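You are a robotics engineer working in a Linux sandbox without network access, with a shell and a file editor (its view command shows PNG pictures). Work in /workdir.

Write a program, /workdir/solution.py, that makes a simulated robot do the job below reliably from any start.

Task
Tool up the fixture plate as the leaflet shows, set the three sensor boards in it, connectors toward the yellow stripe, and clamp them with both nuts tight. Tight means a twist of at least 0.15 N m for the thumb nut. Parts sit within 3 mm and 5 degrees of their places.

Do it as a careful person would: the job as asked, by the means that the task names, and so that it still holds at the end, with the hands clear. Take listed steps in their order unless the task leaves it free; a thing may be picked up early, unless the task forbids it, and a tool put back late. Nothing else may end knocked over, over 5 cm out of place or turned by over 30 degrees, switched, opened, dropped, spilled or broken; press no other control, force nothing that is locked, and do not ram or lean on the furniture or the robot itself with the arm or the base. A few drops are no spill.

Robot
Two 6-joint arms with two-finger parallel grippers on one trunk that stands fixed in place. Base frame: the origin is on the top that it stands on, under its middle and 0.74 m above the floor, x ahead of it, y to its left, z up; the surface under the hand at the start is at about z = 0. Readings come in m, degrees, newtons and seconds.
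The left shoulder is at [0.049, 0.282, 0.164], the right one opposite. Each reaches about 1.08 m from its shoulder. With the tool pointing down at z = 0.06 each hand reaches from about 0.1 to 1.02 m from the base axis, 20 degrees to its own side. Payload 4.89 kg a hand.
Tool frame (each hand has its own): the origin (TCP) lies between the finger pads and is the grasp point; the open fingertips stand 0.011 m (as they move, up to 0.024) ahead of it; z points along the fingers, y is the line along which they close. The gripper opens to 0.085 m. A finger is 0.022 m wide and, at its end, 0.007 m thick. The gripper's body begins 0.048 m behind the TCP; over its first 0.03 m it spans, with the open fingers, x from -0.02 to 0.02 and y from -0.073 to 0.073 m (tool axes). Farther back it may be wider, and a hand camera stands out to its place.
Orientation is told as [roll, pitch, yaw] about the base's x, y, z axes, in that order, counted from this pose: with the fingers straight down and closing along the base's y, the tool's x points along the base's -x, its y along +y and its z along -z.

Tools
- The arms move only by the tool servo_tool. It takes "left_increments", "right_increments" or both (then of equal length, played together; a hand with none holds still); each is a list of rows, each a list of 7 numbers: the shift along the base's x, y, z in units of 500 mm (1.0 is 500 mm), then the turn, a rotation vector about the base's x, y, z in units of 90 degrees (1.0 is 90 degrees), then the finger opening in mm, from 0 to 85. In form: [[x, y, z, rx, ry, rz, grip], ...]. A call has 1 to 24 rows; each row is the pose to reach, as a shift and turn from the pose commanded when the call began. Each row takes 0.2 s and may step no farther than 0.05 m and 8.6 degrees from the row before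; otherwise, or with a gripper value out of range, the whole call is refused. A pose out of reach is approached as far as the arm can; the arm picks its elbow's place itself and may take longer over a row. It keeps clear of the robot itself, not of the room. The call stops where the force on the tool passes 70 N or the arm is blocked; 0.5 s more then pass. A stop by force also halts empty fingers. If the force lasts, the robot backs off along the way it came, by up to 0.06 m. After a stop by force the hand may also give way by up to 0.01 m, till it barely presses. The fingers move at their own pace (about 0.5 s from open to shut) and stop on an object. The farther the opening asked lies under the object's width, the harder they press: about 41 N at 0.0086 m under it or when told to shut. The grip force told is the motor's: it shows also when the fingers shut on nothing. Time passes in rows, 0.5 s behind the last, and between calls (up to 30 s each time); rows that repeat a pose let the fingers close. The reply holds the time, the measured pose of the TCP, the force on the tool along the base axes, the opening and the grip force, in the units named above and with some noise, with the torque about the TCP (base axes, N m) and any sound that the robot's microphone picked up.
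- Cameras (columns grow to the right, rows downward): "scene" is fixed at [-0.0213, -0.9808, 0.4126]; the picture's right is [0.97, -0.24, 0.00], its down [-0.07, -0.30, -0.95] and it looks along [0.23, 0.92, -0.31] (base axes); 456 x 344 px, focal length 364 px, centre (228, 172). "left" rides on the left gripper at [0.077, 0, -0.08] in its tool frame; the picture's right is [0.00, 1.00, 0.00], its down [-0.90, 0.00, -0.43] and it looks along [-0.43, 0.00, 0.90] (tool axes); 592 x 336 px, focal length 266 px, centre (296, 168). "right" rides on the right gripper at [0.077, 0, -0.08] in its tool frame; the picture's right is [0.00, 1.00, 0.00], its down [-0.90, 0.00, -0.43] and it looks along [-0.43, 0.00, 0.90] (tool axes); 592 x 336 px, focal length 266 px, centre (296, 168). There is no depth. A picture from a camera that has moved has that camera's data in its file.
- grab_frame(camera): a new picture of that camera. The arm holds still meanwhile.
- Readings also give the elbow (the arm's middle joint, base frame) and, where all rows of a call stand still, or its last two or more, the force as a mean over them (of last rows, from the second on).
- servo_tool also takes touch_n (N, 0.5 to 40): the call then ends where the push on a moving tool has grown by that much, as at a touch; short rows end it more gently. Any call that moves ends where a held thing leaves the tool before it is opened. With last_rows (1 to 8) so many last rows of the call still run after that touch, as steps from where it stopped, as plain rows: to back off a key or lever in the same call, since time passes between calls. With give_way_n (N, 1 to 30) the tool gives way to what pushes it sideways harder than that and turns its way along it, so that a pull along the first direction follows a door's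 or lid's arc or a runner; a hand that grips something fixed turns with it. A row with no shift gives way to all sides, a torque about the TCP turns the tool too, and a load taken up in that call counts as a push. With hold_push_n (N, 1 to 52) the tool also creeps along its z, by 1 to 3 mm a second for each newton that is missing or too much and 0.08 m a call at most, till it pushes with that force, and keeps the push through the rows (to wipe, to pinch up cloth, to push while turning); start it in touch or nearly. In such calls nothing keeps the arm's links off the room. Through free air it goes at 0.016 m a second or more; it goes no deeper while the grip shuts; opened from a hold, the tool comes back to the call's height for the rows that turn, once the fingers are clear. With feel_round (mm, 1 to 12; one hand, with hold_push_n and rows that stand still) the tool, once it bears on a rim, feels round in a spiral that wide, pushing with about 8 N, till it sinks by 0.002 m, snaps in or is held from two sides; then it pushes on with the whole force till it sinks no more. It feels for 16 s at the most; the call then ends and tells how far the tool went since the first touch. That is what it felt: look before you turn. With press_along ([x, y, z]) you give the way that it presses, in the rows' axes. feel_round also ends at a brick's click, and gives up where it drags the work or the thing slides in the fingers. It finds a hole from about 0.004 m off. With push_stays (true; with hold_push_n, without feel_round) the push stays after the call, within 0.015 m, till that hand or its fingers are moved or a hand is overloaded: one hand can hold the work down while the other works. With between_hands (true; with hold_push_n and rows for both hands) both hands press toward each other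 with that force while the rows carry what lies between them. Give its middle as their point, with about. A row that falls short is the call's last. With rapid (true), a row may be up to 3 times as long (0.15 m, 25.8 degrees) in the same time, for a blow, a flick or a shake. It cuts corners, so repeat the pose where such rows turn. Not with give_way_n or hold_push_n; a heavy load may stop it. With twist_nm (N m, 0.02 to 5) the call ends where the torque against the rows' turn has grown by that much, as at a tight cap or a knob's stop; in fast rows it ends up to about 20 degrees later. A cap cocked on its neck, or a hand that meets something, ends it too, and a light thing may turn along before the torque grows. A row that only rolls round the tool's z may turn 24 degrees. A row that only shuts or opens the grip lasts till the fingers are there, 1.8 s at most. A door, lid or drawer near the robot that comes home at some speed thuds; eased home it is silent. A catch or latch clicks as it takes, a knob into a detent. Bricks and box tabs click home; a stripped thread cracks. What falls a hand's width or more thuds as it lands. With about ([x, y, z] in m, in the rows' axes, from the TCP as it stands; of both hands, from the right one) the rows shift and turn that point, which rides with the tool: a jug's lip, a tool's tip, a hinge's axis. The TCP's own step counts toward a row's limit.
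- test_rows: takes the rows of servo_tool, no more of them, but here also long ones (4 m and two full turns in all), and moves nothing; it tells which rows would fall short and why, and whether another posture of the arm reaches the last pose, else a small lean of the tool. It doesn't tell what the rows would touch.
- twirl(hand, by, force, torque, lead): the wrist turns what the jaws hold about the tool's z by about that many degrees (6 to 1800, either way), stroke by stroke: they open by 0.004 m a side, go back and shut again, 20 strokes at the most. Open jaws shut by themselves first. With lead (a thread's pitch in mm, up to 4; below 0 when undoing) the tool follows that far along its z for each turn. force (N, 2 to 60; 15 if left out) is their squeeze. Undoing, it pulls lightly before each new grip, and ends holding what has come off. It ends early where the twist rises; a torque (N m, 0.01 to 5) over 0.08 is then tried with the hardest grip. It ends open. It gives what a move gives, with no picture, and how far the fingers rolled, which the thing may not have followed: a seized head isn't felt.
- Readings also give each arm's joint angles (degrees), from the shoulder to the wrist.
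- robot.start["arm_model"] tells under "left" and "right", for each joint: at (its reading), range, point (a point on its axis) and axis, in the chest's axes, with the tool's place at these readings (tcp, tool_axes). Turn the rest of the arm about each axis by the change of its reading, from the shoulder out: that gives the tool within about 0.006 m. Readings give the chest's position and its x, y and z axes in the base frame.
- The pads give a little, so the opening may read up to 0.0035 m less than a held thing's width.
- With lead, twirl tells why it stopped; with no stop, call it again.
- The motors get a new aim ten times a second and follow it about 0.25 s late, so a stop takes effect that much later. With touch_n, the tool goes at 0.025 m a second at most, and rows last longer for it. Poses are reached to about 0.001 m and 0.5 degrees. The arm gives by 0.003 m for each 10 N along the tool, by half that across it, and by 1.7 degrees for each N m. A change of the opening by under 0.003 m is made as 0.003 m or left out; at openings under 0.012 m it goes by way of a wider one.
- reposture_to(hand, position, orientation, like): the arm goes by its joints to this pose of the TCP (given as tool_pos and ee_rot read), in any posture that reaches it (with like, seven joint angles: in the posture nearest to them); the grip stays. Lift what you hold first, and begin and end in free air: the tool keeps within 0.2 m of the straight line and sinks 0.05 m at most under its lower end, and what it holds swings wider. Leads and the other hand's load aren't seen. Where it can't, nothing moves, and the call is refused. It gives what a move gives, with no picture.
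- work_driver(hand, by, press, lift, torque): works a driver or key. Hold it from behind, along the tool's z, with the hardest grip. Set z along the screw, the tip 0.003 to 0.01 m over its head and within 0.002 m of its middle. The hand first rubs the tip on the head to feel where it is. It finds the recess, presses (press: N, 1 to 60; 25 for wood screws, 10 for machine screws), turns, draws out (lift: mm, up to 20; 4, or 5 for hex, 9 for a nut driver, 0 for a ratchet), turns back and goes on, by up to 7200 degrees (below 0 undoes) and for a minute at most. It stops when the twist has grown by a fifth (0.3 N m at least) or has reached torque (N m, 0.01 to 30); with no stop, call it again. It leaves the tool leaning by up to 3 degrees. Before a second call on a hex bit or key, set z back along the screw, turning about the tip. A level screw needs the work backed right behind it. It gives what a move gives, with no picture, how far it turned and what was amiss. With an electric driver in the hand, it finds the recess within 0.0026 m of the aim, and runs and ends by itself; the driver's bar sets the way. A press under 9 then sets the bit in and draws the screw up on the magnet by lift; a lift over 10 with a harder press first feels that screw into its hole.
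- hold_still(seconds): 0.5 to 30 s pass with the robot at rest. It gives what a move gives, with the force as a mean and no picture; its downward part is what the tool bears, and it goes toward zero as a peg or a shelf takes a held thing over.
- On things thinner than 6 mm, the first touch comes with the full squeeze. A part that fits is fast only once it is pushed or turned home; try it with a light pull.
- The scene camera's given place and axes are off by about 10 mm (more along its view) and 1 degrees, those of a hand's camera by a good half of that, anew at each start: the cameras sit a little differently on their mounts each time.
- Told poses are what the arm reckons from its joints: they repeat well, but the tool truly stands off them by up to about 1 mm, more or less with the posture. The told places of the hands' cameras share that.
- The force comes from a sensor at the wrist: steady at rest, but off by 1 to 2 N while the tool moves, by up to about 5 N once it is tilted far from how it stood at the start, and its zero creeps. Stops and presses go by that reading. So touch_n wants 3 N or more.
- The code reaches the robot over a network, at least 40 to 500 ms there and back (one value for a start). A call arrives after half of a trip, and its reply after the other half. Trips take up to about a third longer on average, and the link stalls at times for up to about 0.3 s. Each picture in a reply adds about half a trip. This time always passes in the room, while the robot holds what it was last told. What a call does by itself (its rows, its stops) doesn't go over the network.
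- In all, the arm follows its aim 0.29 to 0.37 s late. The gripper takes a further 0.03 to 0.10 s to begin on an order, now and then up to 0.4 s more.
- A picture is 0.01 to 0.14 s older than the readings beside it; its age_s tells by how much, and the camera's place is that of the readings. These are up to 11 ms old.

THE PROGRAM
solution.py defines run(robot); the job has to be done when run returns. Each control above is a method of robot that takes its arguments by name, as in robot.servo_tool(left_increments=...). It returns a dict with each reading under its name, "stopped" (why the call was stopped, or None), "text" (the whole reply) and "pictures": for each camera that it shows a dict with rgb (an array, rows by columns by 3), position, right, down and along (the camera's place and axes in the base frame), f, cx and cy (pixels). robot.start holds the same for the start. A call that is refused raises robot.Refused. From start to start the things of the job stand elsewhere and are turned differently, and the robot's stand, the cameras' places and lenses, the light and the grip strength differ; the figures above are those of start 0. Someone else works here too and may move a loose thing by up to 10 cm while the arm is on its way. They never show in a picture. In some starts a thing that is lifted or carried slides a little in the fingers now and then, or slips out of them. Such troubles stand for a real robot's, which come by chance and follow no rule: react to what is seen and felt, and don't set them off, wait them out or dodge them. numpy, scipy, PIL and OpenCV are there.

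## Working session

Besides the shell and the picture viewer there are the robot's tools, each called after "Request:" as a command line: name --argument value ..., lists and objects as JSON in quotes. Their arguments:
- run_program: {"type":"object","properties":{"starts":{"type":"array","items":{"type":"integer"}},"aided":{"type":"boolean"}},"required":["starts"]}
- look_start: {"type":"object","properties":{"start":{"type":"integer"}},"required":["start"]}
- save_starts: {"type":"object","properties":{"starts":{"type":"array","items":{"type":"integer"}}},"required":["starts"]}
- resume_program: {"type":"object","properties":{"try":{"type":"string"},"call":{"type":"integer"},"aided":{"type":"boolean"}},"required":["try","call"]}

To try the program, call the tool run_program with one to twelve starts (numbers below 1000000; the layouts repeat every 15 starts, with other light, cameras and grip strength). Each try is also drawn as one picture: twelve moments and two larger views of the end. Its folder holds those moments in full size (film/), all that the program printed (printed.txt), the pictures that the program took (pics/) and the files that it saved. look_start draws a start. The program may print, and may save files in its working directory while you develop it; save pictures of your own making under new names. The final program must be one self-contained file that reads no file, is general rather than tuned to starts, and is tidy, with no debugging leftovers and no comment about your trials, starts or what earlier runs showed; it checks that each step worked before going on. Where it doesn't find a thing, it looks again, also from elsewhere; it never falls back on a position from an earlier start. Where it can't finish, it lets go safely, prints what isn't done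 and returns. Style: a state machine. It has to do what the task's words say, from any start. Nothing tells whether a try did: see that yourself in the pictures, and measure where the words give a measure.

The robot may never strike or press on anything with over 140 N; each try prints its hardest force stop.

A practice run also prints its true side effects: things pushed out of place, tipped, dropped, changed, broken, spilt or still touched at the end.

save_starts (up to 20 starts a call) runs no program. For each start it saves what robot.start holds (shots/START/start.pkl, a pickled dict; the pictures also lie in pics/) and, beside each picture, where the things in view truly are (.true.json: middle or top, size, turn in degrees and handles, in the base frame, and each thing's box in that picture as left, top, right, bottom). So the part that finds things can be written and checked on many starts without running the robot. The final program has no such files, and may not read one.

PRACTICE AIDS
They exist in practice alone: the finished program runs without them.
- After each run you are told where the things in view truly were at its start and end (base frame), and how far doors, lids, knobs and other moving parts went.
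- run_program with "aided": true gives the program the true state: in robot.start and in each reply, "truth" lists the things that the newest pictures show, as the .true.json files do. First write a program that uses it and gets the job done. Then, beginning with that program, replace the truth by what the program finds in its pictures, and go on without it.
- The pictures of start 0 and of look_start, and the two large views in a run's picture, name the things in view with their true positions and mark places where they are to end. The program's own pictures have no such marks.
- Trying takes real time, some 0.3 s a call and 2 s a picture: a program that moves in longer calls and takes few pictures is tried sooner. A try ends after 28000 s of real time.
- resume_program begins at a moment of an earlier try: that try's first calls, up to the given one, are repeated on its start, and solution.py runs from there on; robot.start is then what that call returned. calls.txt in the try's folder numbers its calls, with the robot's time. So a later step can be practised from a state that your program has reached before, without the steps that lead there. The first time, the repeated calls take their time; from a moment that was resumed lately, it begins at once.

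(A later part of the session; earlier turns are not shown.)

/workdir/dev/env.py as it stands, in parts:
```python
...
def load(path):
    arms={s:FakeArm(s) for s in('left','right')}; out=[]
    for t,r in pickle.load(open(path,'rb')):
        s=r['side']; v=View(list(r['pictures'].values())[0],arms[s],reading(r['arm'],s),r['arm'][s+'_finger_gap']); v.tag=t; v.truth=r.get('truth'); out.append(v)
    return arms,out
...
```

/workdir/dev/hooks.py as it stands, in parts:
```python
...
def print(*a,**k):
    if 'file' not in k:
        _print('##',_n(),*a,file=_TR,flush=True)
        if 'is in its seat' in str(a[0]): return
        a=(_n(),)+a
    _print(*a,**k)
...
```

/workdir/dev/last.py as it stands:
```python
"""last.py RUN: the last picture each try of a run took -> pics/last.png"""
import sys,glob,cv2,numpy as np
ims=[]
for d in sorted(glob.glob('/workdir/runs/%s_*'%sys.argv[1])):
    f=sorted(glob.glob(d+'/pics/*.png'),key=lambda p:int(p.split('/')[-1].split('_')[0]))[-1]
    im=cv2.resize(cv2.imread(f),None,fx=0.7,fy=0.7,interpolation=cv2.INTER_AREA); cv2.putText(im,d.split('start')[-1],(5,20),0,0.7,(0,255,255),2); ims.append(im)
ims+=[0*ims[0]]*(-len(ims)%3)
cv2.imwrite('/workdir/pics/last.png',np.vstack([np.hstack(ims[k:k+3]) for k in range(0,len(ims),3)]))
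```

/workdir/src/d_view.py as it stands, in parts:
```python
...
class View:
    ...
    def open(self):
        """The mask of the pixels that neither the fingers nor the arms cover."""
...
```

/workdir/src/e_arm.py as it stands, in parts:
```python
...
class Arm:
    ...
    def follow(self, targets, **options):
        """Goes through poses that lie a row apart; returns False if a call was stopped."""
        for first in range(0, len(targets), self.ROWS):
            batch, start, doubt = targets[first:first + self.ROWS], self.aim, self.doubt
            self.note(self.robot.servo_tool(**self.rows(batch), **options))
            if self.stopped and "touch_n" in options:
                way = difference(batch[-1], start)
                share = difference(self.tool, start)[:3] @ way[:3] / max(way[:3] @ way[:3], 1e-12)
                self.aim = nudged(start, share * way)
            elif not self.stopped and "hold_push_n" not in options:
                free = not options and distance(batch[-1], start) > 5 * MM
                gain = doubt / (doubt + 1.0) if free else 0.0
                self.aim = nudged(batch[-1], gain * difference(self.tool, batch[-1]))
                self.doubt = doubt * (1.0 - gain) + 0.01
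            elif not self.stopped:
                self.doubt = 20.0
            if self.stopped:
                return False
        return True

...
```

View /workdir/runs/046_start65/film.png

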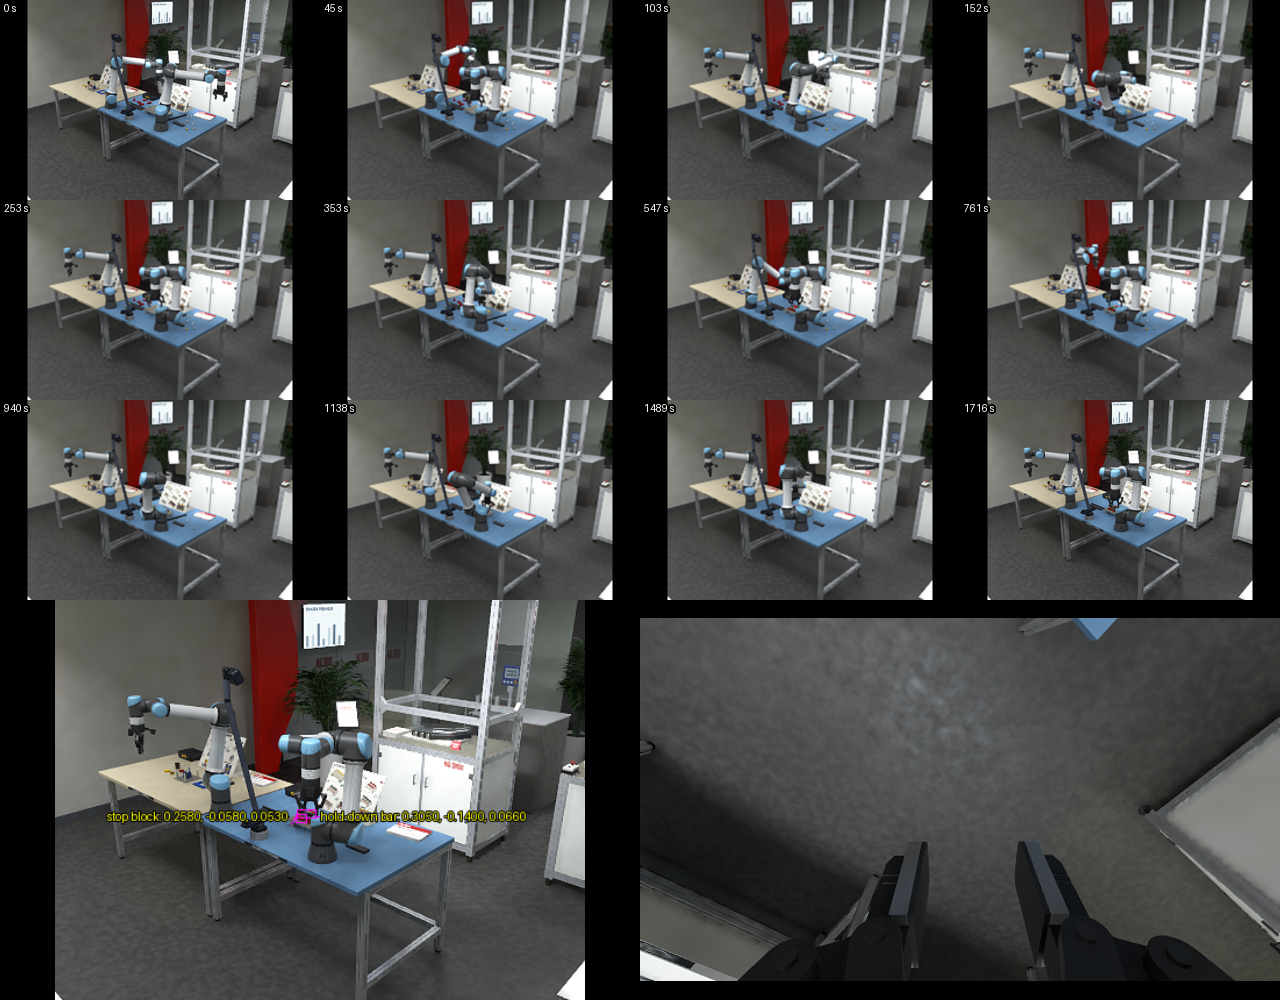

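View /workdir/pics/last.png

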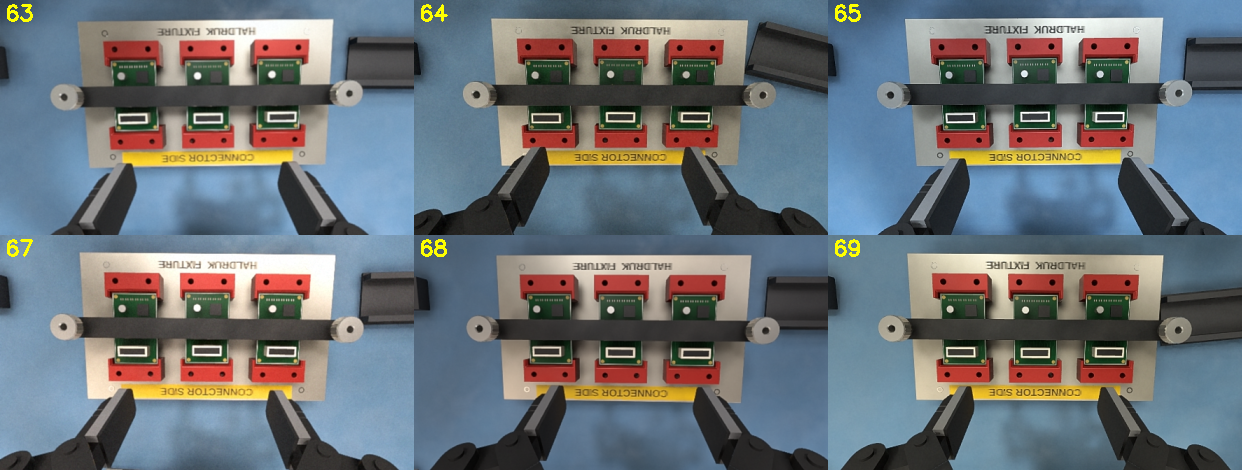

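Request:
run_program --starts '[70,71,81,4507,38213,710404]'

```text
start 70: the program ran to its end; ended at 2228 s after 808 calls; force stops 0; side effects: none; picture: runs/047_start70/film.png
truly, at the start (base frame, m): support pin middle [0.46, -0.335, 0.012], turned 97.0 degrees; stop block middle [0.387, 0.302, 0.011], turned -99.0 degrees; stop block middle [0.174, 0.207, 0.011], turned -146.0 degrees; sensor board middle [0.285, 0.419, 0.026], turned 125.0 degrees; stop block middle [0.398, 0.602, 0.011], turned 50.0 degrees; stop block middle [0.469, 0.172, 0.011], turned -87.0 degrees; sensor board middle [0.454, 0.469, 0.006], turned 176.0 degrees; stop block middle [0.384, 0.437, 0.011], turned -129.0 degrees; stop block middle [0.566, 0.273, 0.011], turned -41.0 degrees; sensor board middle [0.19, 0.375, 0.006], turned 172.0 degrees; hold-down bar middle [0.435, -0.042, 0.008], turned 73.0 degrees; spacer sleeve middle [0.361, -0.386, 0.01], turned 14.0 degrees; spacer sleeve middle [0.332, -0.248, 0.01], turned 60.0 degrees; leaflet middle [0.63, -0.019, 0.133], turned -92.0 degrees; black antistatic tote middle [0.61, 0.49, 0.028], turned -90.0 degrees; price list book middle [0.61, -0.36, 0.008], turned -84.0 degrees
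truly, at the end (base frame, m): stop block middle [0.258, 0.06, 0.053], turned -90.0 degrees; stop block middle [0.258, 0.142, 0.053], turned -90.0 degrees; sensor board middle [0.306, 0.142, 0.062], turned -90.0 degrees; stop block middle [0.352, 0.142, 0.053], turned 90.0 degrees; stop block middle [0.352, -0.022, 0.053], turned 90.0 degrees; sensor board middle [0.305, -0.022, 0.062], turned -90.0 degrees; stop block middle [0.352, 0.06, 0.053], turned 90.0 degrees; stop block middle [0.258, -0.022, 0.053], turned -90.0 degrees; sensor board middle [0.306, 0.06, 0.062], turned -90.0 degrees; hold-down bar middle [0.305, 0.06, 0.066], turned -90.0 degrees; thumb nut middle [0.305, -0.077, 0.083], turned 134.0 degrees; thumb nut middle [0.305, 0.197, 0.083], turned -116.0 degrees
A pin is in its seat.
A pin is in its seat.
A pin is in its seat.
A block slipped out of the fingers.
A block is in its seat.
A block does not show under the hand.
A block is in its seat.
A block is in its seat.
A block is in its seat.
A block is in its seat.
A block is set down to be taken again.
A block is in its seat.
A board is in its seat.
A board is set down to be taken again.
A board is in its seat.
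A board is set down to be taken again.
A board is in its seat.
A sleeve is in its seat.
A sleeve is in its seat.
A bar is in its seat.
A nut is in its seat.
A nut is in its seat.
The job is done.

start 71: the program ran to its end; ended at 1777 s after 625 calls; force stops 0; side effects: none; picture: runs/047_start71/film.png
truly, at the start (base frame, m): support pin middle [0.471, -0.417, 0.012], turned 2.0 degrees; stop block middle [0.491, -0.041, 0.011], turned 98.0 degrees; sensor board middle [0.428, 0.007, 0.009], turned -134.0 degrees; support pin middle [0.375, -0.517, 0.012], turned 117.0 degrees; stop block middle [0.485, 0.164, 0.011], turned -47.0 degrees; stop block middle [0.402, 0.2, 0.011], turned -179.0 degrees; sensor board middle [0.456, 0.345, 0.006], turned -139.0 degrees; support pin middle [0.183, -0.271, 0.012], turned -10.0 degrees; sensor board middle [0.388, 0.134, 0.006], turned -66.0 degrees; hold-down bar middle [0.298, -0.365, 0.008], turned -3.0 degrees; spacer sleeve middle [0.429, -0.292, 0.01], turned -176.0 degrees; spacer sleeve middle [0.499, -0.528, 0.01], turned -98.0 degrees; thumb nut middle [0.534, -0.415, 0.01], turned 117.0 degrees; thumb nut middle [0.142, -0.585, 0.01], turned -131.0 degrees; leaflet middle [0.634, -0.14, 0.133], turned -92.0 degrees; price list book middle [0.61, -0.56, 0.008], turned -84.0 degrees
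truly, at the end (base frame, m): stop block middle [0.258, -0.222, 0.053], turned -90.0 degrees; stop block middle [0.258, -0.058, 0.053], turned -90.0 degrees; sensor board middle [0.305, -0.14, 0.062], turned -90.0 degrees; stop block middle [0.352, -0.14, 0.053], turned 90.0 degrees; stop block middle [0.352, -0.058, 0.053], turned 90.0 degrees; sensor board middle [0.304, -0.222, 0.062], turned -90.0 degrees; stop block middle [0.352, -0.222, 0.053], turned 90.0 degrees; stop block middle [0.258, -0.14, 0.053], turned -90.0 degrees; sensor board middle [0.304, -0.058, 0.062], turned -90.0 degrees; hold-down bar middle [0.305, -0.14, 0.066], turned 90.0 degrees; spacer sleeve middle [0.305, -0.277, 0.052], turned -176.0 degrees; thumb nut middle [0.305, -0.277, 0.083], turned 102.0 degrees; thumb nut middle [0.305, -0.003, 0.083], turned -124.0 degrees
A pin is in its seat.
A pin is in its seat.
A pin is in its seat.
A block is in its seat.
A block is in its seat.
A block is in its seat.
A block is in its seat.
A block is in its seat.
A block is set down to be taken again.
A block is in its seat.
A board is in its seat.
A board is in its seat.
A board is in its seat.
A sleeve is in its seat.
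A sleeve is in its seat.
A bar is in its seat.
A nut is in its seat.
A nut is set down to be taken again.
A nut slipped out of the fingers.
A nut is set down to be taken again.
A nut is set down to be taken again.
A nut is in its seat.
The job is done.

start 81: the program ran to its end; ended at 2051 s after 704 calls; force stops 0; side effects: none; picture: runs/047_start81/film.png
truly, at the start (base frame, m): stop block middle [0.394, 0.206, 0.011], turned 149.0 degrees; stop block middle [0.324, 0.145, 0.011], turned 14.0 degrees; sensor board middle [0.451, 0.33, 0.006], turned -3.0 degrees; stop block middle [0.316, 0.231, 0.011], turned -102.0 degrees; stop block middle [0.467, 0.126, 0.011], turned -44.0 degrees; sensor board middle [0.224, 0.238, 0.024], turned -25.0 degrees; stop block middle [0.369, 0.365, 0.011], turned -119.0 degrees; stop block middle [0.484, 0.0, 0.011], turned -140.0 degrees; sensor board middle [0.433, -0.112, 0.006], turned 143.0 degrees; hold-down bar middle [0.052, -0.208, 0.008], turned 80.0 degrees; spacer sleeve middle [0.417, -0.319, 0.01], turned -85.0 degrees; spacer sleeve middle [0.165, -0.458, 0.01], turned 85.0 degrees; thumb nut middle [0.344, -0.43, 0.01], turned 74.0 degrees; thumb nut middle [0.344, -0.523, 0.01], turned 1.0 degrees; leaflet middle [0.637, -0.123, 0.133], turned -91.0 degrees; black antistatic tote middle [0.61, 0.34, 0.028], turned -90.0 degrees
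truly, at the end (base frame, m): stop block middle [0.352, -0.09, 0.053], turned 90.0 degrees; stop block middle [0.352, -0.008, 0.053], turned 90.0 degrees; sensor board middle [0.305, -0.09, 0.062], turned -91.0 degrees; stop block middle [0.352, -0.172, 0.053], turned 90.0 degrees; stop block middle [0.258, -0.09, 0.053], turned -90.0 degrees; sensor board middle [0.305, -0.008, 0.062], turned -90.0 degrees; stop block middle [0.258, -0.008, 0.053], turned -90.0 degrees; stop block middle [0.258, -0.172, 0.053], turned -90.0 degrees; sensor board middle [0.305, -0.172, 0.062], turned -90.0 degrees; hold-down bar middle [0.305, -0.089, 0.066], turned -90.0 degrees; spacer sleeve middle [0.305, -0.227, 0.052], turned -86.0 degrees; thumb nut middle [0.305, -0.227, 0.083], turned 44.0 degrees; thumb nut middle [0.305, 0.047, 0.083], turned 55.0 degrees
A pin is in its seat.
A pin is in its seat.
A pin is in its seat.
A block is in its seat.
A block is in its seat.
A block slipped out of the fingers.
A block slipped out of the fingers.
A block is in its seat.
A block is in its seat.
A block is in its seat.
A block was not gripped.
A block is in its seat.
A board is in its seat.
A board is in its seat.
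A board is set down to be taken again.
A board slipped out of the fingers.
A board is set down to be taken again.
A board is in its seat.
A sleeve is in its seat.
A sleeve is set down to be taken again.
A sleeve is in its seat.
A bar is in its seat.
A nut is in its seat.
A nut is in its seat.
The job is done.

start 4507: the program ran to its end; ended at 1894 s after 661 calls; force stops 0; side effects: none; picture: runs/047_start4507/film.png
truly, at the start (base frame, m): support pin middle [0.16, -0.329, 0.012], turned -167.0 degrees; stop block middle [0.45, 0.063, 0.011], turned 124.0 degrees; stop block middle [0.138, 0.201, 0.011], turned 78.0 degrees; sensor board middle [0.239, 0.261, 0.023], turned 33.0 degrees; support pin middle [0.11, -0.209, 0.012], turned -151.0 degrees; stop block middle [0.35, 0.159, 0.011], turned -131.0 degrees; stop block middle [0.435, 0.274, 0.011], turned -2.0 degrees; sensor board middle [0.356, 0.339, 0.006], turned 91.0 degrees; stop block middle [0.416, 0.404, 0.011], turned -45.0 degrees; stop block middle [0.458, 0.202, 0.011], turned 117.0 degrees; sensor board middle [0.166, 0.041, 0.006], turned 29.0 degrees; hold-down bar middle [0.404, -0.265, 0.008], turned 2.0 degrees; spacer sleeve middle [0.355, -0.462, 0.01], turned 96.0 degrees; thumb nut middle [0.398, -0.394, 0.01], turned 90.0 degrees; thumb nut middle [0.493, -0.34, 0.01], turned 115.0 degrees; price list book middle [0.61, -0.46, 0.008], turned -84.0 degrees
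truly, at the end (base frame, m): stop block middle [0.352, -0.122, 0.053], turned 90.0 degrees; stop block middle [0.258, -0.04, 0.053], turned -90.0 degrees; sensor board middle [0.305, 0.042, 0.062], turned -90.0 degrees; stop block middle [0.258, 0.042, 0.053], turned -90.0 degrees; stop block middle [0.352, 0.042, 0.053], turned 90.0 degrees; sensor board middle [0.305, -0.122, 0.062], turned -90.0 degrees; stop block middle [0.258, -0.122, 0.053], turned -90.0 degrees; stop block middle [0.352, -0.04, 0.053], turned 90.0 degrees; sensor board middle [0.304, -0.04, 0.062], turned -90.0 degrees; hold-down bar middle [0.305, -0.04, 0.066], turned 90.0 degrees; spacer sleeve middle [0.306, 0.097, 0.052], turned -174.0 degrees; spacer sleeve middle [0.305, -0.177, 0.052], turned -9.0 degrees; thumb nut middle [0.305, -0.177, 0.083], turned 104.0 degrees; thumb nut middle [0.305, 0.097, 0.083], turned -171.0 degrees
A pin is in its seat.
A pin is in its seat.
A pin does not show under the hand.
A pin is set down to be taken again.
A pin is in its seat.
A block is in its seat.
A block is in its seat.
A block is in its seat.
A block is in its seat.
A block is in its seat.
A block is in its seat.
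A board is in its seat.
A board is in its seat.
A board is in its seat.
A sleeve is in its seat.
A sleeve is in its seat.
A bar is in its seat.
A nut is in its seat.
A nut is in its seat.
The job is done.

start 38213: the program ran to its end; ended at 1568 s after 654 calls; force stops 0; side effects: none; picture: runs/047_start38213/film.png
truly, at the start (base frame, m): support pin middle [0.246, -0.597, 0.012], turned -25.0 degrees; stop block middle [0.374, 0.16, 0.011], turned -147.0 degrees; stop block middle [0.499, -0.059, 0.011], turned -84.0 degrees; sensor board middle [0.369, 0.371, 0.006], turned -130.0 degrees; support pin middle [0.413, -0.145, 0.012], turned -33.0 degrees; stop block middle [0.403, 0.275, 0.011], turned -97.0 degrees; support pin middle [0.285, -0.389, 0.012], turned 168.0 degrees; stop block middle [0.351, 0.244, 0.011], turned 105.0 degrees; stop block middle [0.438, -0.037, 0.011], turned -72.0 degrees; sensor board middle [0.498, 0.069, 0.006], turned 180.0 degrees; hold-down bar middle [0.467, -0.263, 0.008], turned 83.0 degrees; spacer sleeve middle [0.403, -0.502, 0.01], turned -97.0 degrees; thumb nut middle [0.402, -0.354, 0.01], turned 153.0 degrees; thumb nut middle [0.338, -0.396, 0.01], turned -40.0 degrees; price list book middle [0.61, -0.56, 0.008], turned -84.0 degrees; leaflet middle [0.634, -0.14, 0.133], turned -90.0 degrees
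truly, at the end (base frame, m): stop block middle [0.352, -0.222, 0.053], turned 90.0 degrees; stop block middle [0.352, -0.14, 0.053], turned 90.0 degrees; sensor board middle [0.305, -0.058, 0.062], turned -90.0 degrees; stop block middle [0.258, -0.058, 0.053], turned -90.0 degrees; stop block middle [0.258, -0.222, 0.053], turned -90.0 degrees; sensor board middle [0.304, -0.14, 0.062], turned -90.0 degrees; stop block middle [0.352, -0.058, 0.053], turned 90.0 degrees; stop block middle [0.258, -0.14, 0.053], turned -90.0 degrees; sensor board middle [0.304, -0.222, 0.062], turned -90.0 degrees; hold-down bar middle [0.305, -0.14, 0.066], turned 90.0 degrees; thumb nut middle [0.305, -0.277, 0.083], turned 136.0 degrees; thumb nut middle [0.305, -0.003, 0.083], turned -60.0 degrees
A pin is in its seat.
A pin is in its seat.
A pin is in its seat.
A block is in its seat.
A block is in its seat.
A block is in its seat.
A block is in its seat.
A block is in its seat.
A block is in its seat.
A board is in its seat.
A board is set down to be taken again.
A board is in its seat.
A board is set down to be taken again.
A board is in its seat.
A sleeve is in its seat.
A sleeve is in its seat.
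A bar is in its seat.
A nut is in its seat.
A nut is in its seat.
The job is done.

start 710404: the program ran to its end; ended at 1959 s after 691 calls; force stops 1, the hardest at 84 N; side effects: none; picture: runs/047_start710404/film.png
truly, at the start (base frame, m): support pin middle [0.259, -0.39, 0.012], turned -173.0 degrees; stop block middle [0.389, 0.212, 0.011], turned 162.0 degrees; stop block middle [0.103, -0.131, 0.011], turned 117.0 degrees; sensor board middle [0.243, 0.263, 0.02], turned -104.0 degrees; support pin middle [0.381, -0.485, 0.012], turned -127.0 degrees; stop block middle [0.167, 0.077, 0.011], turned -140.0 degrees; sensor board middle [0.183, 0.135, 0.009], turned -108.0 degrees; support pin middle [0.31, -0.544, 0.012], turned -159.0 degrees; stop block middle [0.416, 0.332, 0.011], turned -9.0 degrees; sensor board middle [0.487, 0.082, 0.006], turned -17.0 degrees; hold-down bar middle [0.252, -0.331, 0.008], turned 2.0 degrees; spacer sleeve middle [0.376, -0.412, 0.01], turned -31.0 degrees; spacer sleeve middle [0.318, -0.421, 0.01], turned 91.0 degrees; thumb nut middle [0.432, -0.283, 0.01], turned -176.0 degrees; thumb nut middle [0.444, -0.418, 0.01], turned 133.0 degrees; leaflet middle [0.634, -0.14, 0.133], turned -90.0 degrees
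truly, at the end (base frame, m): stop block middle [0.352, -0.058, 0.053], turned 90.0 degrees; stop block middle [0.352, -0.222, 0.053], turned 90.0 degrees; sensor board middle [0.304, -0.222, 0.062], turned -90.0 degrees; stop block middle [0.352, -0.14, 0.053], turned 90.0 degrees; stop block middle [0.258, -0.058, 0.053], turned -90.0 degrees; sensor board middle [0.306, -0.14, 0.062], turned -90.0 degrees; stop block middle [0.258, -0.222, 0.053], turned -90.0 degrees; stop block middle [0.258, -0.14, 0.053], turned -90.0 degrees; sensor board middle [0.305, -0.058, 0.062], turned -90.0 degrees; hold-down bar middle [0.305, -0.141, 0.066], turned 90.0 degrees; spacer sleeve middle [0.305, -0.277, 0.052], turned 91.0 degrees; thumb nut middle [0.305, -0.277, 0.083], turned 136.0 degrees; thumb nut middle [0.305, -0.003, 0.083], turned 161.0 degrees
A pin is in its seat.
A pin is in its seat.
A pin is in its seat.
A block is in its seat.
A block is in its seat.
A block slipped out of the fingers.
A block is in its seat.
A block is in its seat.
A block stopped 15.4 mm above its seat.
A block slipped out of the fingers.
A block is in its seat.
A block is set down to be taken again.
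A block is in its seat.
A board is in its seat.
A board is in its seat.
A board is not in its seat.
A board is set down to be taken again.
A board is in its seat.
A sleeve is in its seat.
A sleeve is in its seat.
A bar is in its seat.
A nut is in its seat.
A nut is in its seat.
The job is done.
```

```bash
cd /workdir && python3 dev/last.py 047; d=runs/047_start710404; ls $d $d/film; cat $d/printed.txt | head -30; ls $d/pics | grep png | wc -l; ls $d/pics | tail -4; cat $d/pics/$(ls $d/pics | grep json | tail -1); cat dev/tr.py; cat dev/rec.py
```

```text
runs/047_start710404:
calls.txt
film
film.png
pics
printed.txt
solution.py

runs/047_start710404/film:
00_0s.png
01_56s.png
02_109s.png
03_162s.png
04_269s.png
05_421s.png
06_660s.png
07_864s.png
08_1067s.png
09_1272s.png
10_1625s.png
11_1959s.png
A pin is in its seat.
A pin is in its seat.
A pin is in its seat.
A block is in its seat.
A block is in its seat.
A block slipped out of the fingers.
A block is in its seat.
A block is in its seat.
A block stopped 15.4 mm above its seat.
A block slipped out of the fingers.
A block is in its seat.
A block is set down to be taken again.
A block is in its seat.
A board is in its seat.
A board is in its seat.
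A board is not in its seat.
A board is set down to be taken again.
A board is in its seat.
A sleeve is in its seat.
A sleeve is in its seat.
A bar is in its seat.
A nut is in its seat.
A nut is in its seat.
The job is done.
144
691_right.json
691_right.png
721_right.json
721_right.png
{"position": [0.3164, -0.1407, 0.268], "right": [0.0039, 1.0, 0.0015], "down": [0.9955, -0.0041, 0.0949], "along": [0.0949, 0.0012, -0.9955], "f": 265.5, "cx": 296.0, "cy": 168.0, "age_s": 0.026}"""tr.py run first last: the trace between two calls, short"""
import sys,glob,re
d=sorted(glob.glob('/workdir/runs/'+sys.argv[1]+'*'))[0]; a,b=int(sys.argv[2]),int(sys.argv[3]) if len(sys.argv)>3 else 10**6
for l in open(d+'/trace.txt'):
    n=int(l.replace('##','').split()[0]); l=l.rstrip()
    if a<=n<=b and not re.search(r'sits True|(choose|lift|approach|release|verify|dropped|inspect|audit)\s*$',l): print(re.sub(r'stopped in row \d+ \(\w+ hand\):?','stop',l).replace('the force on the tool changed by as much as was asked','').split('; the commanded')[0][:300])

import pickle as _pk, traceback as _tb
class _Rec:
    def __init__(s, robot):
        s._r=robot; s.start=robot.start; s.Refused=robot.Refused; s.log=[('start',{},robot.start)]
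    def __getattr__(s, name):
        f=getattr(s._r,name)
        def call(**kw):
            try: r=f(**kw)
            except s.Refused as e:
                s.log.append((name,kw,{'refused':str(e)})); print('REFUSED',name,e); raise
            s.log.append((name,kw,r)); return r
        return call
_run=run
def run(robot):
    rec=_Rec(robot)
    try: _run(rec)
    finally: _pk.dump(rec.log,open('log.pkl','wb'))
```

View /workdir/pics/last.png

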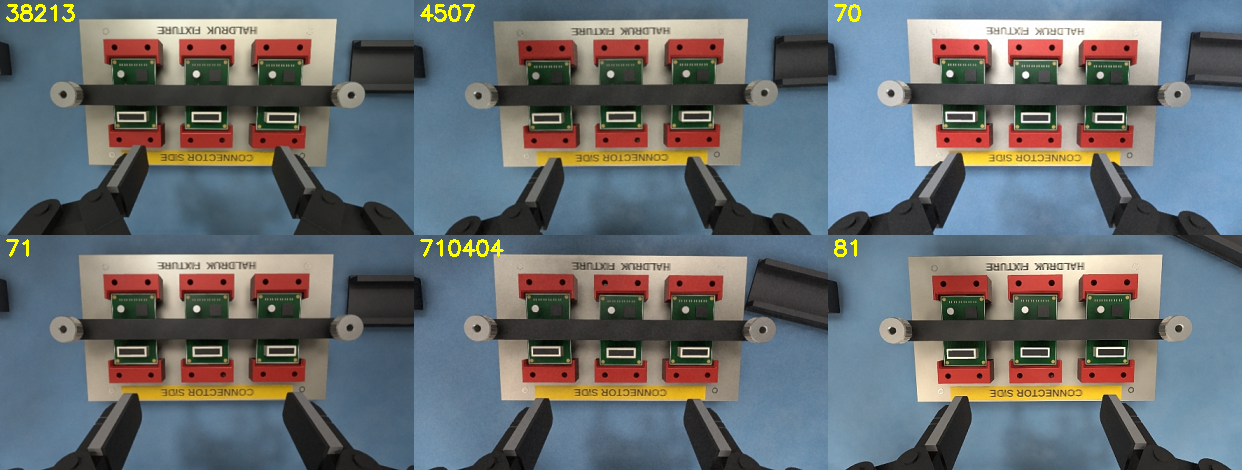

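```bash
cd /workdir && python3 - <<'E'
import glob,json,cv2,numpy as np
d='runs/047_start710404'
calls={int(l.split()[0]):l.split()[1:] for l in open(d+'/calls.txt')}
fs=sorted(glob.glob(d+'/pics/*.png'),key=lambda p:int(p.split('/')[-1].split('_')[0]))
out=[]
for f in fs:
    j=json.load(open(f[:-4]+'.json')); out.append(f.split('/')[-1][:-4]+':'+','.join('%.2f'%v for v in j['position']))
print(' '.join(out[30:]))
print([ (k,v[0]) for k,v in calls.items() if v[2]=='grab_frame'][30:125])
E
cat dev/hooks.py | head -70
```

```text
100_left:0.21,-0.14,0.26 103_left:0.29,-0.06,0.29 105_left:0.32,-0.13,0.30 109_left:0.31,-0.17,0.30 113_left:0.30,-0.18,0.30 116_left:0.24,-0.46,0.17 123_left:0.30,-0.30,0.17 129_left:0.31,-0.30,0.20 139_right:0.31,-0.46,0.17 148_right:0.25,-0.19,0.17 153_right:0.25,-0.19,0.20 156_right:0.26,-0.49,0.16 166_right:0.25,-0.11,0.17 172_right:0.25,-0.11,0.20 174_right:0.32,-0.14,0.27 176_right:0.11,0.03,0.16 184_right:0.26,-0.13,0.17 189_right:0.26,-0.13,0.20 191_right:0.37,0.14,0.15 199_right:0.28,-0.06,0.17 204_right:0.28,-0.06,0.19 207_right:0.40,0.26,0.15 217_right:0.41,0.25,0.32 222_right:0.44,0.25,0.32 226_right:0.43,0.24,0.32 232_right:0.42,0.26,0.32 238_right:0.39,0.34,0.21 244_right:0.42,0.30,0.20 250_right:0.40,0.32,0.20 254_right:0.43,0.28,0.20 258_right:0.42,0.40,0.20 261_right:0.32,-0.14,0.27 263_right:0.13,0.19,0.15 271_right:0.28,-0.14,0.17 276_right:0.28,-0.14,0.19 281_right:0.23,0.27,0.15 289_right:0.18,-0.14,0.17 294_right:0.18,-0.14,0.19 298_right:0.04,-0.17,0.15 306_right:0.28,-0.22,0.17 313_right:0.27,-0.23,0.17 320_right:0.34,-0.24,0.32 324_right:0.36,-0.23,0.32 326_right:0.36,-0.24,0.32 330_right:0.35,-0.22,0.32 334_right:0.39,-0.22,0.24 337_right:0.35,-0.18,0.24 341_right:0.35,-0.26,0.24 344_right:0.35,-0.28,0.24 349_right:0.35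,-0.16,0.24 352_right:0.32,-0.14,0.27 362_left:0.46,0.48,0.10 377_left:0.51,0.20,0.20 381_left:0.45,0.21,0.20 387_left:0.48,0.24,0.20 389_left:0.48,0.15,0.19 394_left:0.48,0.27,0.19 396_left:0.54,0.25,0.15 404_left:0.33,-0.22,0.17 409_left:0.34,-0.22,0.20 414_left:0.31,-0.14,0.27 416_left:0.47,0.03,0.16 424_left:0.25,-0.06,0.19 429_left:0.25,-0.06,0.21 439_right:0.26,0.11,0.17 447_right:0.40,-0.14,0.19 451_right:0.40,-0.14,0.17 455_right:0.40,-0.14,0.21 458_right:0.18,0.28,0.25 463_right:0.31,0.25,0.25 466_right:0.23,0.20,0.25 469_right:0.30,0.26,0.19 477_right:0.40,-0.22,0.19 481_right:0.39,-0.22,0.17 485_right:0.40,-0.22,0.21 488_right:0.31,-0.25,0.22 492_right:0.30,-0.19,0.22 495_right:0.29,-0.22,0.36 499_right:0.32,-0.22,0.36 501_right:0.31,-0.23,0.36 504_right:0.30,-0.21,0.36 508_right:0.34,-0.23,0.25 510_right:0.31,-0.19,0.25 514_right:0.30,-0.26,0.25 518_right:0.31,-0.28,0.25 522_right:0.30,-0.17,0.25 525_right:0.31,-0.24,0.23 538_right:0.18,-0.10,0.20 540_right:0.14,-0.06,0.20 543_right:0.17,-0.07,0.20 545_right:0.14,-0.16,0.19 549_right:0.14,-0.04,0.19 553_right:0.13,-0.16,0.16 562_right:0.25,-0.22,0.19 567_right:0.25,-0.22,0.21 569_right:0.32,-0.14,0.27 580_left:0.32,-0.34,0.16 588_left:0.30,-0.20,0.20 593_left:0.30,-0.20,0.20 596_left:0.38,-0.34,0.16 604_left:0.28,0.07,0.20 609_left:0.29,0.07,0.20 612_left:0.31,-0.14,0.27 614_left:0.26,-0.31,0.24 616_left:0.28,-0.33,0.24 621_left:0.30,-0.33,0.16 630_left:0.30,-0.10,0.21 635_left:0.31,-0.10,0.22 638_left:0.31,-0.14,0.27 640_left:0.36,-0.26,0.16 647_left:0.24,-0.24,0.21 683_right:0.37,-0.42,0.16 691_right:0.27,-0.07,0.21 721_right:0.32,-0.14,0.27
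[(84, '193.5'), (87, '203.2'), (89, '224.3'), (96, '234.5'), (101, '241.9'), (109, '272.3'), (117, '285.3'), (122, '292.6'), (125, '298.1'), (134, '313.1'), (139, '320.3'), (141, '324.0'), (143, '328.9'), (150, '339.4'), (155, '346.6'), (157, '350.9'), (164, '362.0'), (169, '369.2'), (171, '374.5'), (181, '392.5'), (185, '404.4'), (189, '411.5'), (194, '423.7'), (199, '457.4'), (204, '474.6'), (210, '495.2'), (213, '504.7'), (217, '517.2'), (219, '529.6'), (221, '534.7'), (229, '548.6'), (234, '556.0'), (238, '565.9'), (246, '582.5'), (251, '590.0'), (254, '593.0'), (262, '604.5'), (268, '627.7'), (275, '638.3'), (279, '650.3'), (281, '654.9'), (284, '664.8'), (287, '701.1'), (290, '706.3'), (294, '715.1'), (297, '725.0'), (301, '737.2'), (304, '753.8'), (313, '788.2'), (327, '819.5'), (331, '832.0'), (337, '848.7'), (339, '851.3'), (343, '863.8'), (345, '875.6'), (353, '890.6'), (358, '898.0'), (362, '909.8'), (364, '915.2'), (372, '928.9'), (377, '936.1'), (386, '972.8'), (394, '986.5'), (398, '991.4'), (402, '998.8'), (405, '1007.5'), (409, '1020.0'), (412, '1026.1'), (415, '1034.2'), (423, '1050.2'), (427, '1055.0'), (431, '1062.9'), (433, '1067.6'), (437, '1079.0'), (440, '1086.2'), (444, '1098.2'), (446, '1102.8'), (449, '1112.5'), (452, '1147.0'), (454, '1151.9'), (458, '1160.1'), (462, '1169.7'), (466, '1181.9'), (469, '1200.3'), (481, '1224.6'), (483, '1229.2'), (486, '1232.9'), (488, '1236.9'), (492, '1249.1'), (496, '1270.2'), (504, '1283.1'), (509, '1290.3'), (511, '1292.8'), (522, '1333.8'), (529, '1343.5')]

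import time as _time, pickle as _pickle
np.set_printoptions(precision=2,suppress=True,linewidth=200)
def fmt(T): return '(%.1f %.1f %.1f|y%.1f t%.1f)'%(*(T[:3,3]*1000),yaw_of(T),tilt_of(T))
def _d(a,b):
    d=difference(a,b); return '[%.1f %.1f %.1f|%.1f %.1f %.1f]'%(*(d[:3]*1000),*np.degrees(d[3:]))
_TR=open('trace.txt','w'); _JOB=[]
def _n():
    return len(getattr(_JOB[0].robot,'log',[])) if _JOB else 0
def trace(*a): print(_n(),*a,file=_TR,flush=True)
_print=print
def print(*a,**k):
    if 'file' not in k:
        _print('##',_n(),*a,file=_TR,flush=True)
        if 'is in its seat' in str(a[0]): return
        a=(_n(),)+a
    _print(*a,**k)
def _state(name):
    f=getattr(Job,name)
    @functools.wraps(f)
    def g(self):
        if not _JOB: _JOB.append(self)
        t=_time.process_time(); r=f(self); t=_time.process_time()-t; s=''
        if name=='choose' and r.__name__ in('approach','inspect') and self.pick and self.pick.part is self.part:
            p,q=self.pick,self.goal; s='%s %s %s w%d o%d lean%d c%d+%d -> %s %s'%(p.part.kind,fmt(p.part.frame),p.arm.side,p.grip.width*1000,p.opening*1000,tilt_of(p.frame@p.grip.tool@DOWN),p.cost,q.cost,'SEAT' if q.seat else 'ASIDE',fmt(q.frame))
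            if not q.seat and r.__name__=='approach': _print(_n(),s)
        if name in('grasp','carry','insert','screw_down','set_down','hand_over'): s='gap %.1f F %s %s'%(self.arm.gap*1000,self.arm.force,self.arm.stopped or '')
        if name=='search': s=' '.join('%s%s'%(p.kind,fmt(p.frame)) for p in self.leads)
        if name=='examine': s='dead end' if self.dead_ends else '%s%s'%(self.world.parts[-1].kind,fmt(self.world.parts[-1].frame)); _print(_n(),'examine',s)
        if name in('take_stock',): s=' '.join('%s%s'%(p.kind,fmt(p.frame)) for p in self.world.loose())
        if name=='take_stock': _pickle.dump(({a.side:a.mount for a in self.arms},{a.side:a.plate for a in self.arms}),open('cal.pkl','wb'))
        trace(name,'%.1fs'%t if t>1 else '',s); return r
    setattr(Job,name,g)
for _k in 'survey calibrate take_stock search examine inspect choose approach grasp lift carry insert release screw_down verify set_down hand_over put_aside dropped recover retighten audit finish'.split(): _state(_k)
_FITS=[]; _DEPTH=[]
_fi=Fit.__init__
def _fit_init(self,*a,**k):
    _fi(self,*a,**k); _FITS.append((self.support,self.count,self.frame)); del _FITS[:-40]
Fit.__init__=_fit_init
def _sup(frame=None):
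    c=[f for f in _FITS if frame is not None and np.allclose(f[2],frame,atol=1e-7)] or _FITS
    f=max(c,key=lambda f:f[0],default=(0,0)); return 'sup %.2f n %d'%f[:2]
def _wrapf(name,show):
    f=globals()[name]
    def g(*a,**k):
        _FITS.clear(); _DEPTH.append(1); r=f(*a,**k); _DEPTH.pop()
        if not _DEPTH: trace('   ',name,show(r,*a,**k))
        _FITS.clear(); return r
    globals()[name]=g
_wrapf('measure_loose',lambda r,w,p,v:'%d views %s %s'%(len(v),_sup(r),'NONE' if r is None else _d(r,p.frame)))
_wrapf('plate_offset',lambda r,w,v,l:'%s %s'%(_sup(),_d(r@w.plate,w.plate)))
_wrapf('measure_held',lambda r,p,h,v,height_known=False:'%s %s'%(_sup(v.tool@r),_d(r,h)))
_wrapf('sits',lambda r,w,p,pl,v:'%s %s %s'%(r,_sup(),_d(max(_FITS,key=lambda f:f[0])[2],pl)))
_lower=Job.lower
def _low(self,target,*a,**k):
    r=_lower(self,target,*a,**k); trace('    lower',_d(self.arm.tool,target),self.arm.force,(self.arm.stopped or '')[:30]); return r
Job.lower=_low

_follow=Arm.follow
def _fol(self,targets,**o):
    a=self.tool; r=_follow(self,targets,**o)
    if 'feel_round' in o: trace('    feel',_d(self.tool,a),self.force,{k:v for k,v in self.robot.log[-1][2].items() if not k.startswith(('left','right','chest')) and k not in('text','truth','pictures')})
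    return r
Arm.follow=_fol

_sg=Locator.sightings
def _sgs(self,area,*a):
    r=_sg(self,area,*a); trace('    sightings',len(self.views),'views',' | '.join('%.0f/%.2f %s'%(q.evidence,q.agreement,fmt(q.frame)) for q in r[:4])); return r
Locator.sightings=_sgs
_tt=Job.thread_takes
```

```bash
cd /workdir && python3 - <<'E'
import cv2,numpy as np
d='runs/047_start710404/pics/'
ns=['298_right','306_right','313_right','320_right','334_right','352_right','362_left','469_right','477_right','481_right','485_right','488_right']
ims=[]
for n in ns:
    im=cv2.resize(cv2.imread(d+n+'.png'),None,fx=0.8,fy=0.8,interpolation=cv2.INTER_AREA); cv2.putText(im,n,(5,20),0,0.7,(0,255,255),2); ims.append(im)
cv2.imwrite('pics/m.png',np.vstack([np.hstack(ims[k:k+3]) for k in range(0,12,3)]))
E
sed -n '247,270p;303,328p;416,433p' runs/047_start710404/calls.txt | tr '\n' ';' | sed 's/servo_tool//g'
```

```text
247 584.2 s ;248 586.5 s ;249 588.3 s ;250 589.8 s ;251 590.0 s grab_frame;252 590.7 s test_rows;253 592.9 s ;254 593.0 s grab_frame;255 594.5 s ;256 596.9 s ;257 598.6 s ;258 598.8 s test_rows;259 599.9 s ;260 600.3 s test_rows;261 604.4 s ;262 604.5 s grab_frame;263 606.1 s ;264 607.3 s ;265 608.6 s ;266 625.9 s ;267 627.5 s ;268 627.7 s grab_frame;269 629.0 s ;270 631.2 s ;303 753.7 s ;304 753.8 s grab_frame;305 760.9 s ;306 765.7 s ;307 770.4 s ;308 772.1 s ;309 777.0 s ;310 781.8 s ;311 786.5 s ;312 788.0 s ;313 788.2 s grab_frame;314 789.5 s ;315 791.9 s ;316 793.6 s ;317 793.8 s test_rows;318 794.9 s ;319 800.8 s ;320 803.7 s ;321 806.4 s ;322 808.1 s ;323 809.6 s ;324 810.0 s test_rows;325 814.7 s ;326 819.3 s ;327 819.5 s grab_frame;328 824.6 s ;416 1035.9 s ;417 1038.3 s ;418 1040.0 s ;419 1040.2 s test_rows;420 1041.3 s ;421 1046.3 s ;422 1050.0 s ;423 1050.2 s grab_frame;424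 1051.8 s ;425 1053.5 s ;426 1054.8 s ;427 1055.0 s grab_frame;428 1059.4 s ;429 1061.2 s ;430 1062.7 s ;431 1062.9 s grab_frame;432 1067.4 s ;433 1067.6 s grab_frame;
```

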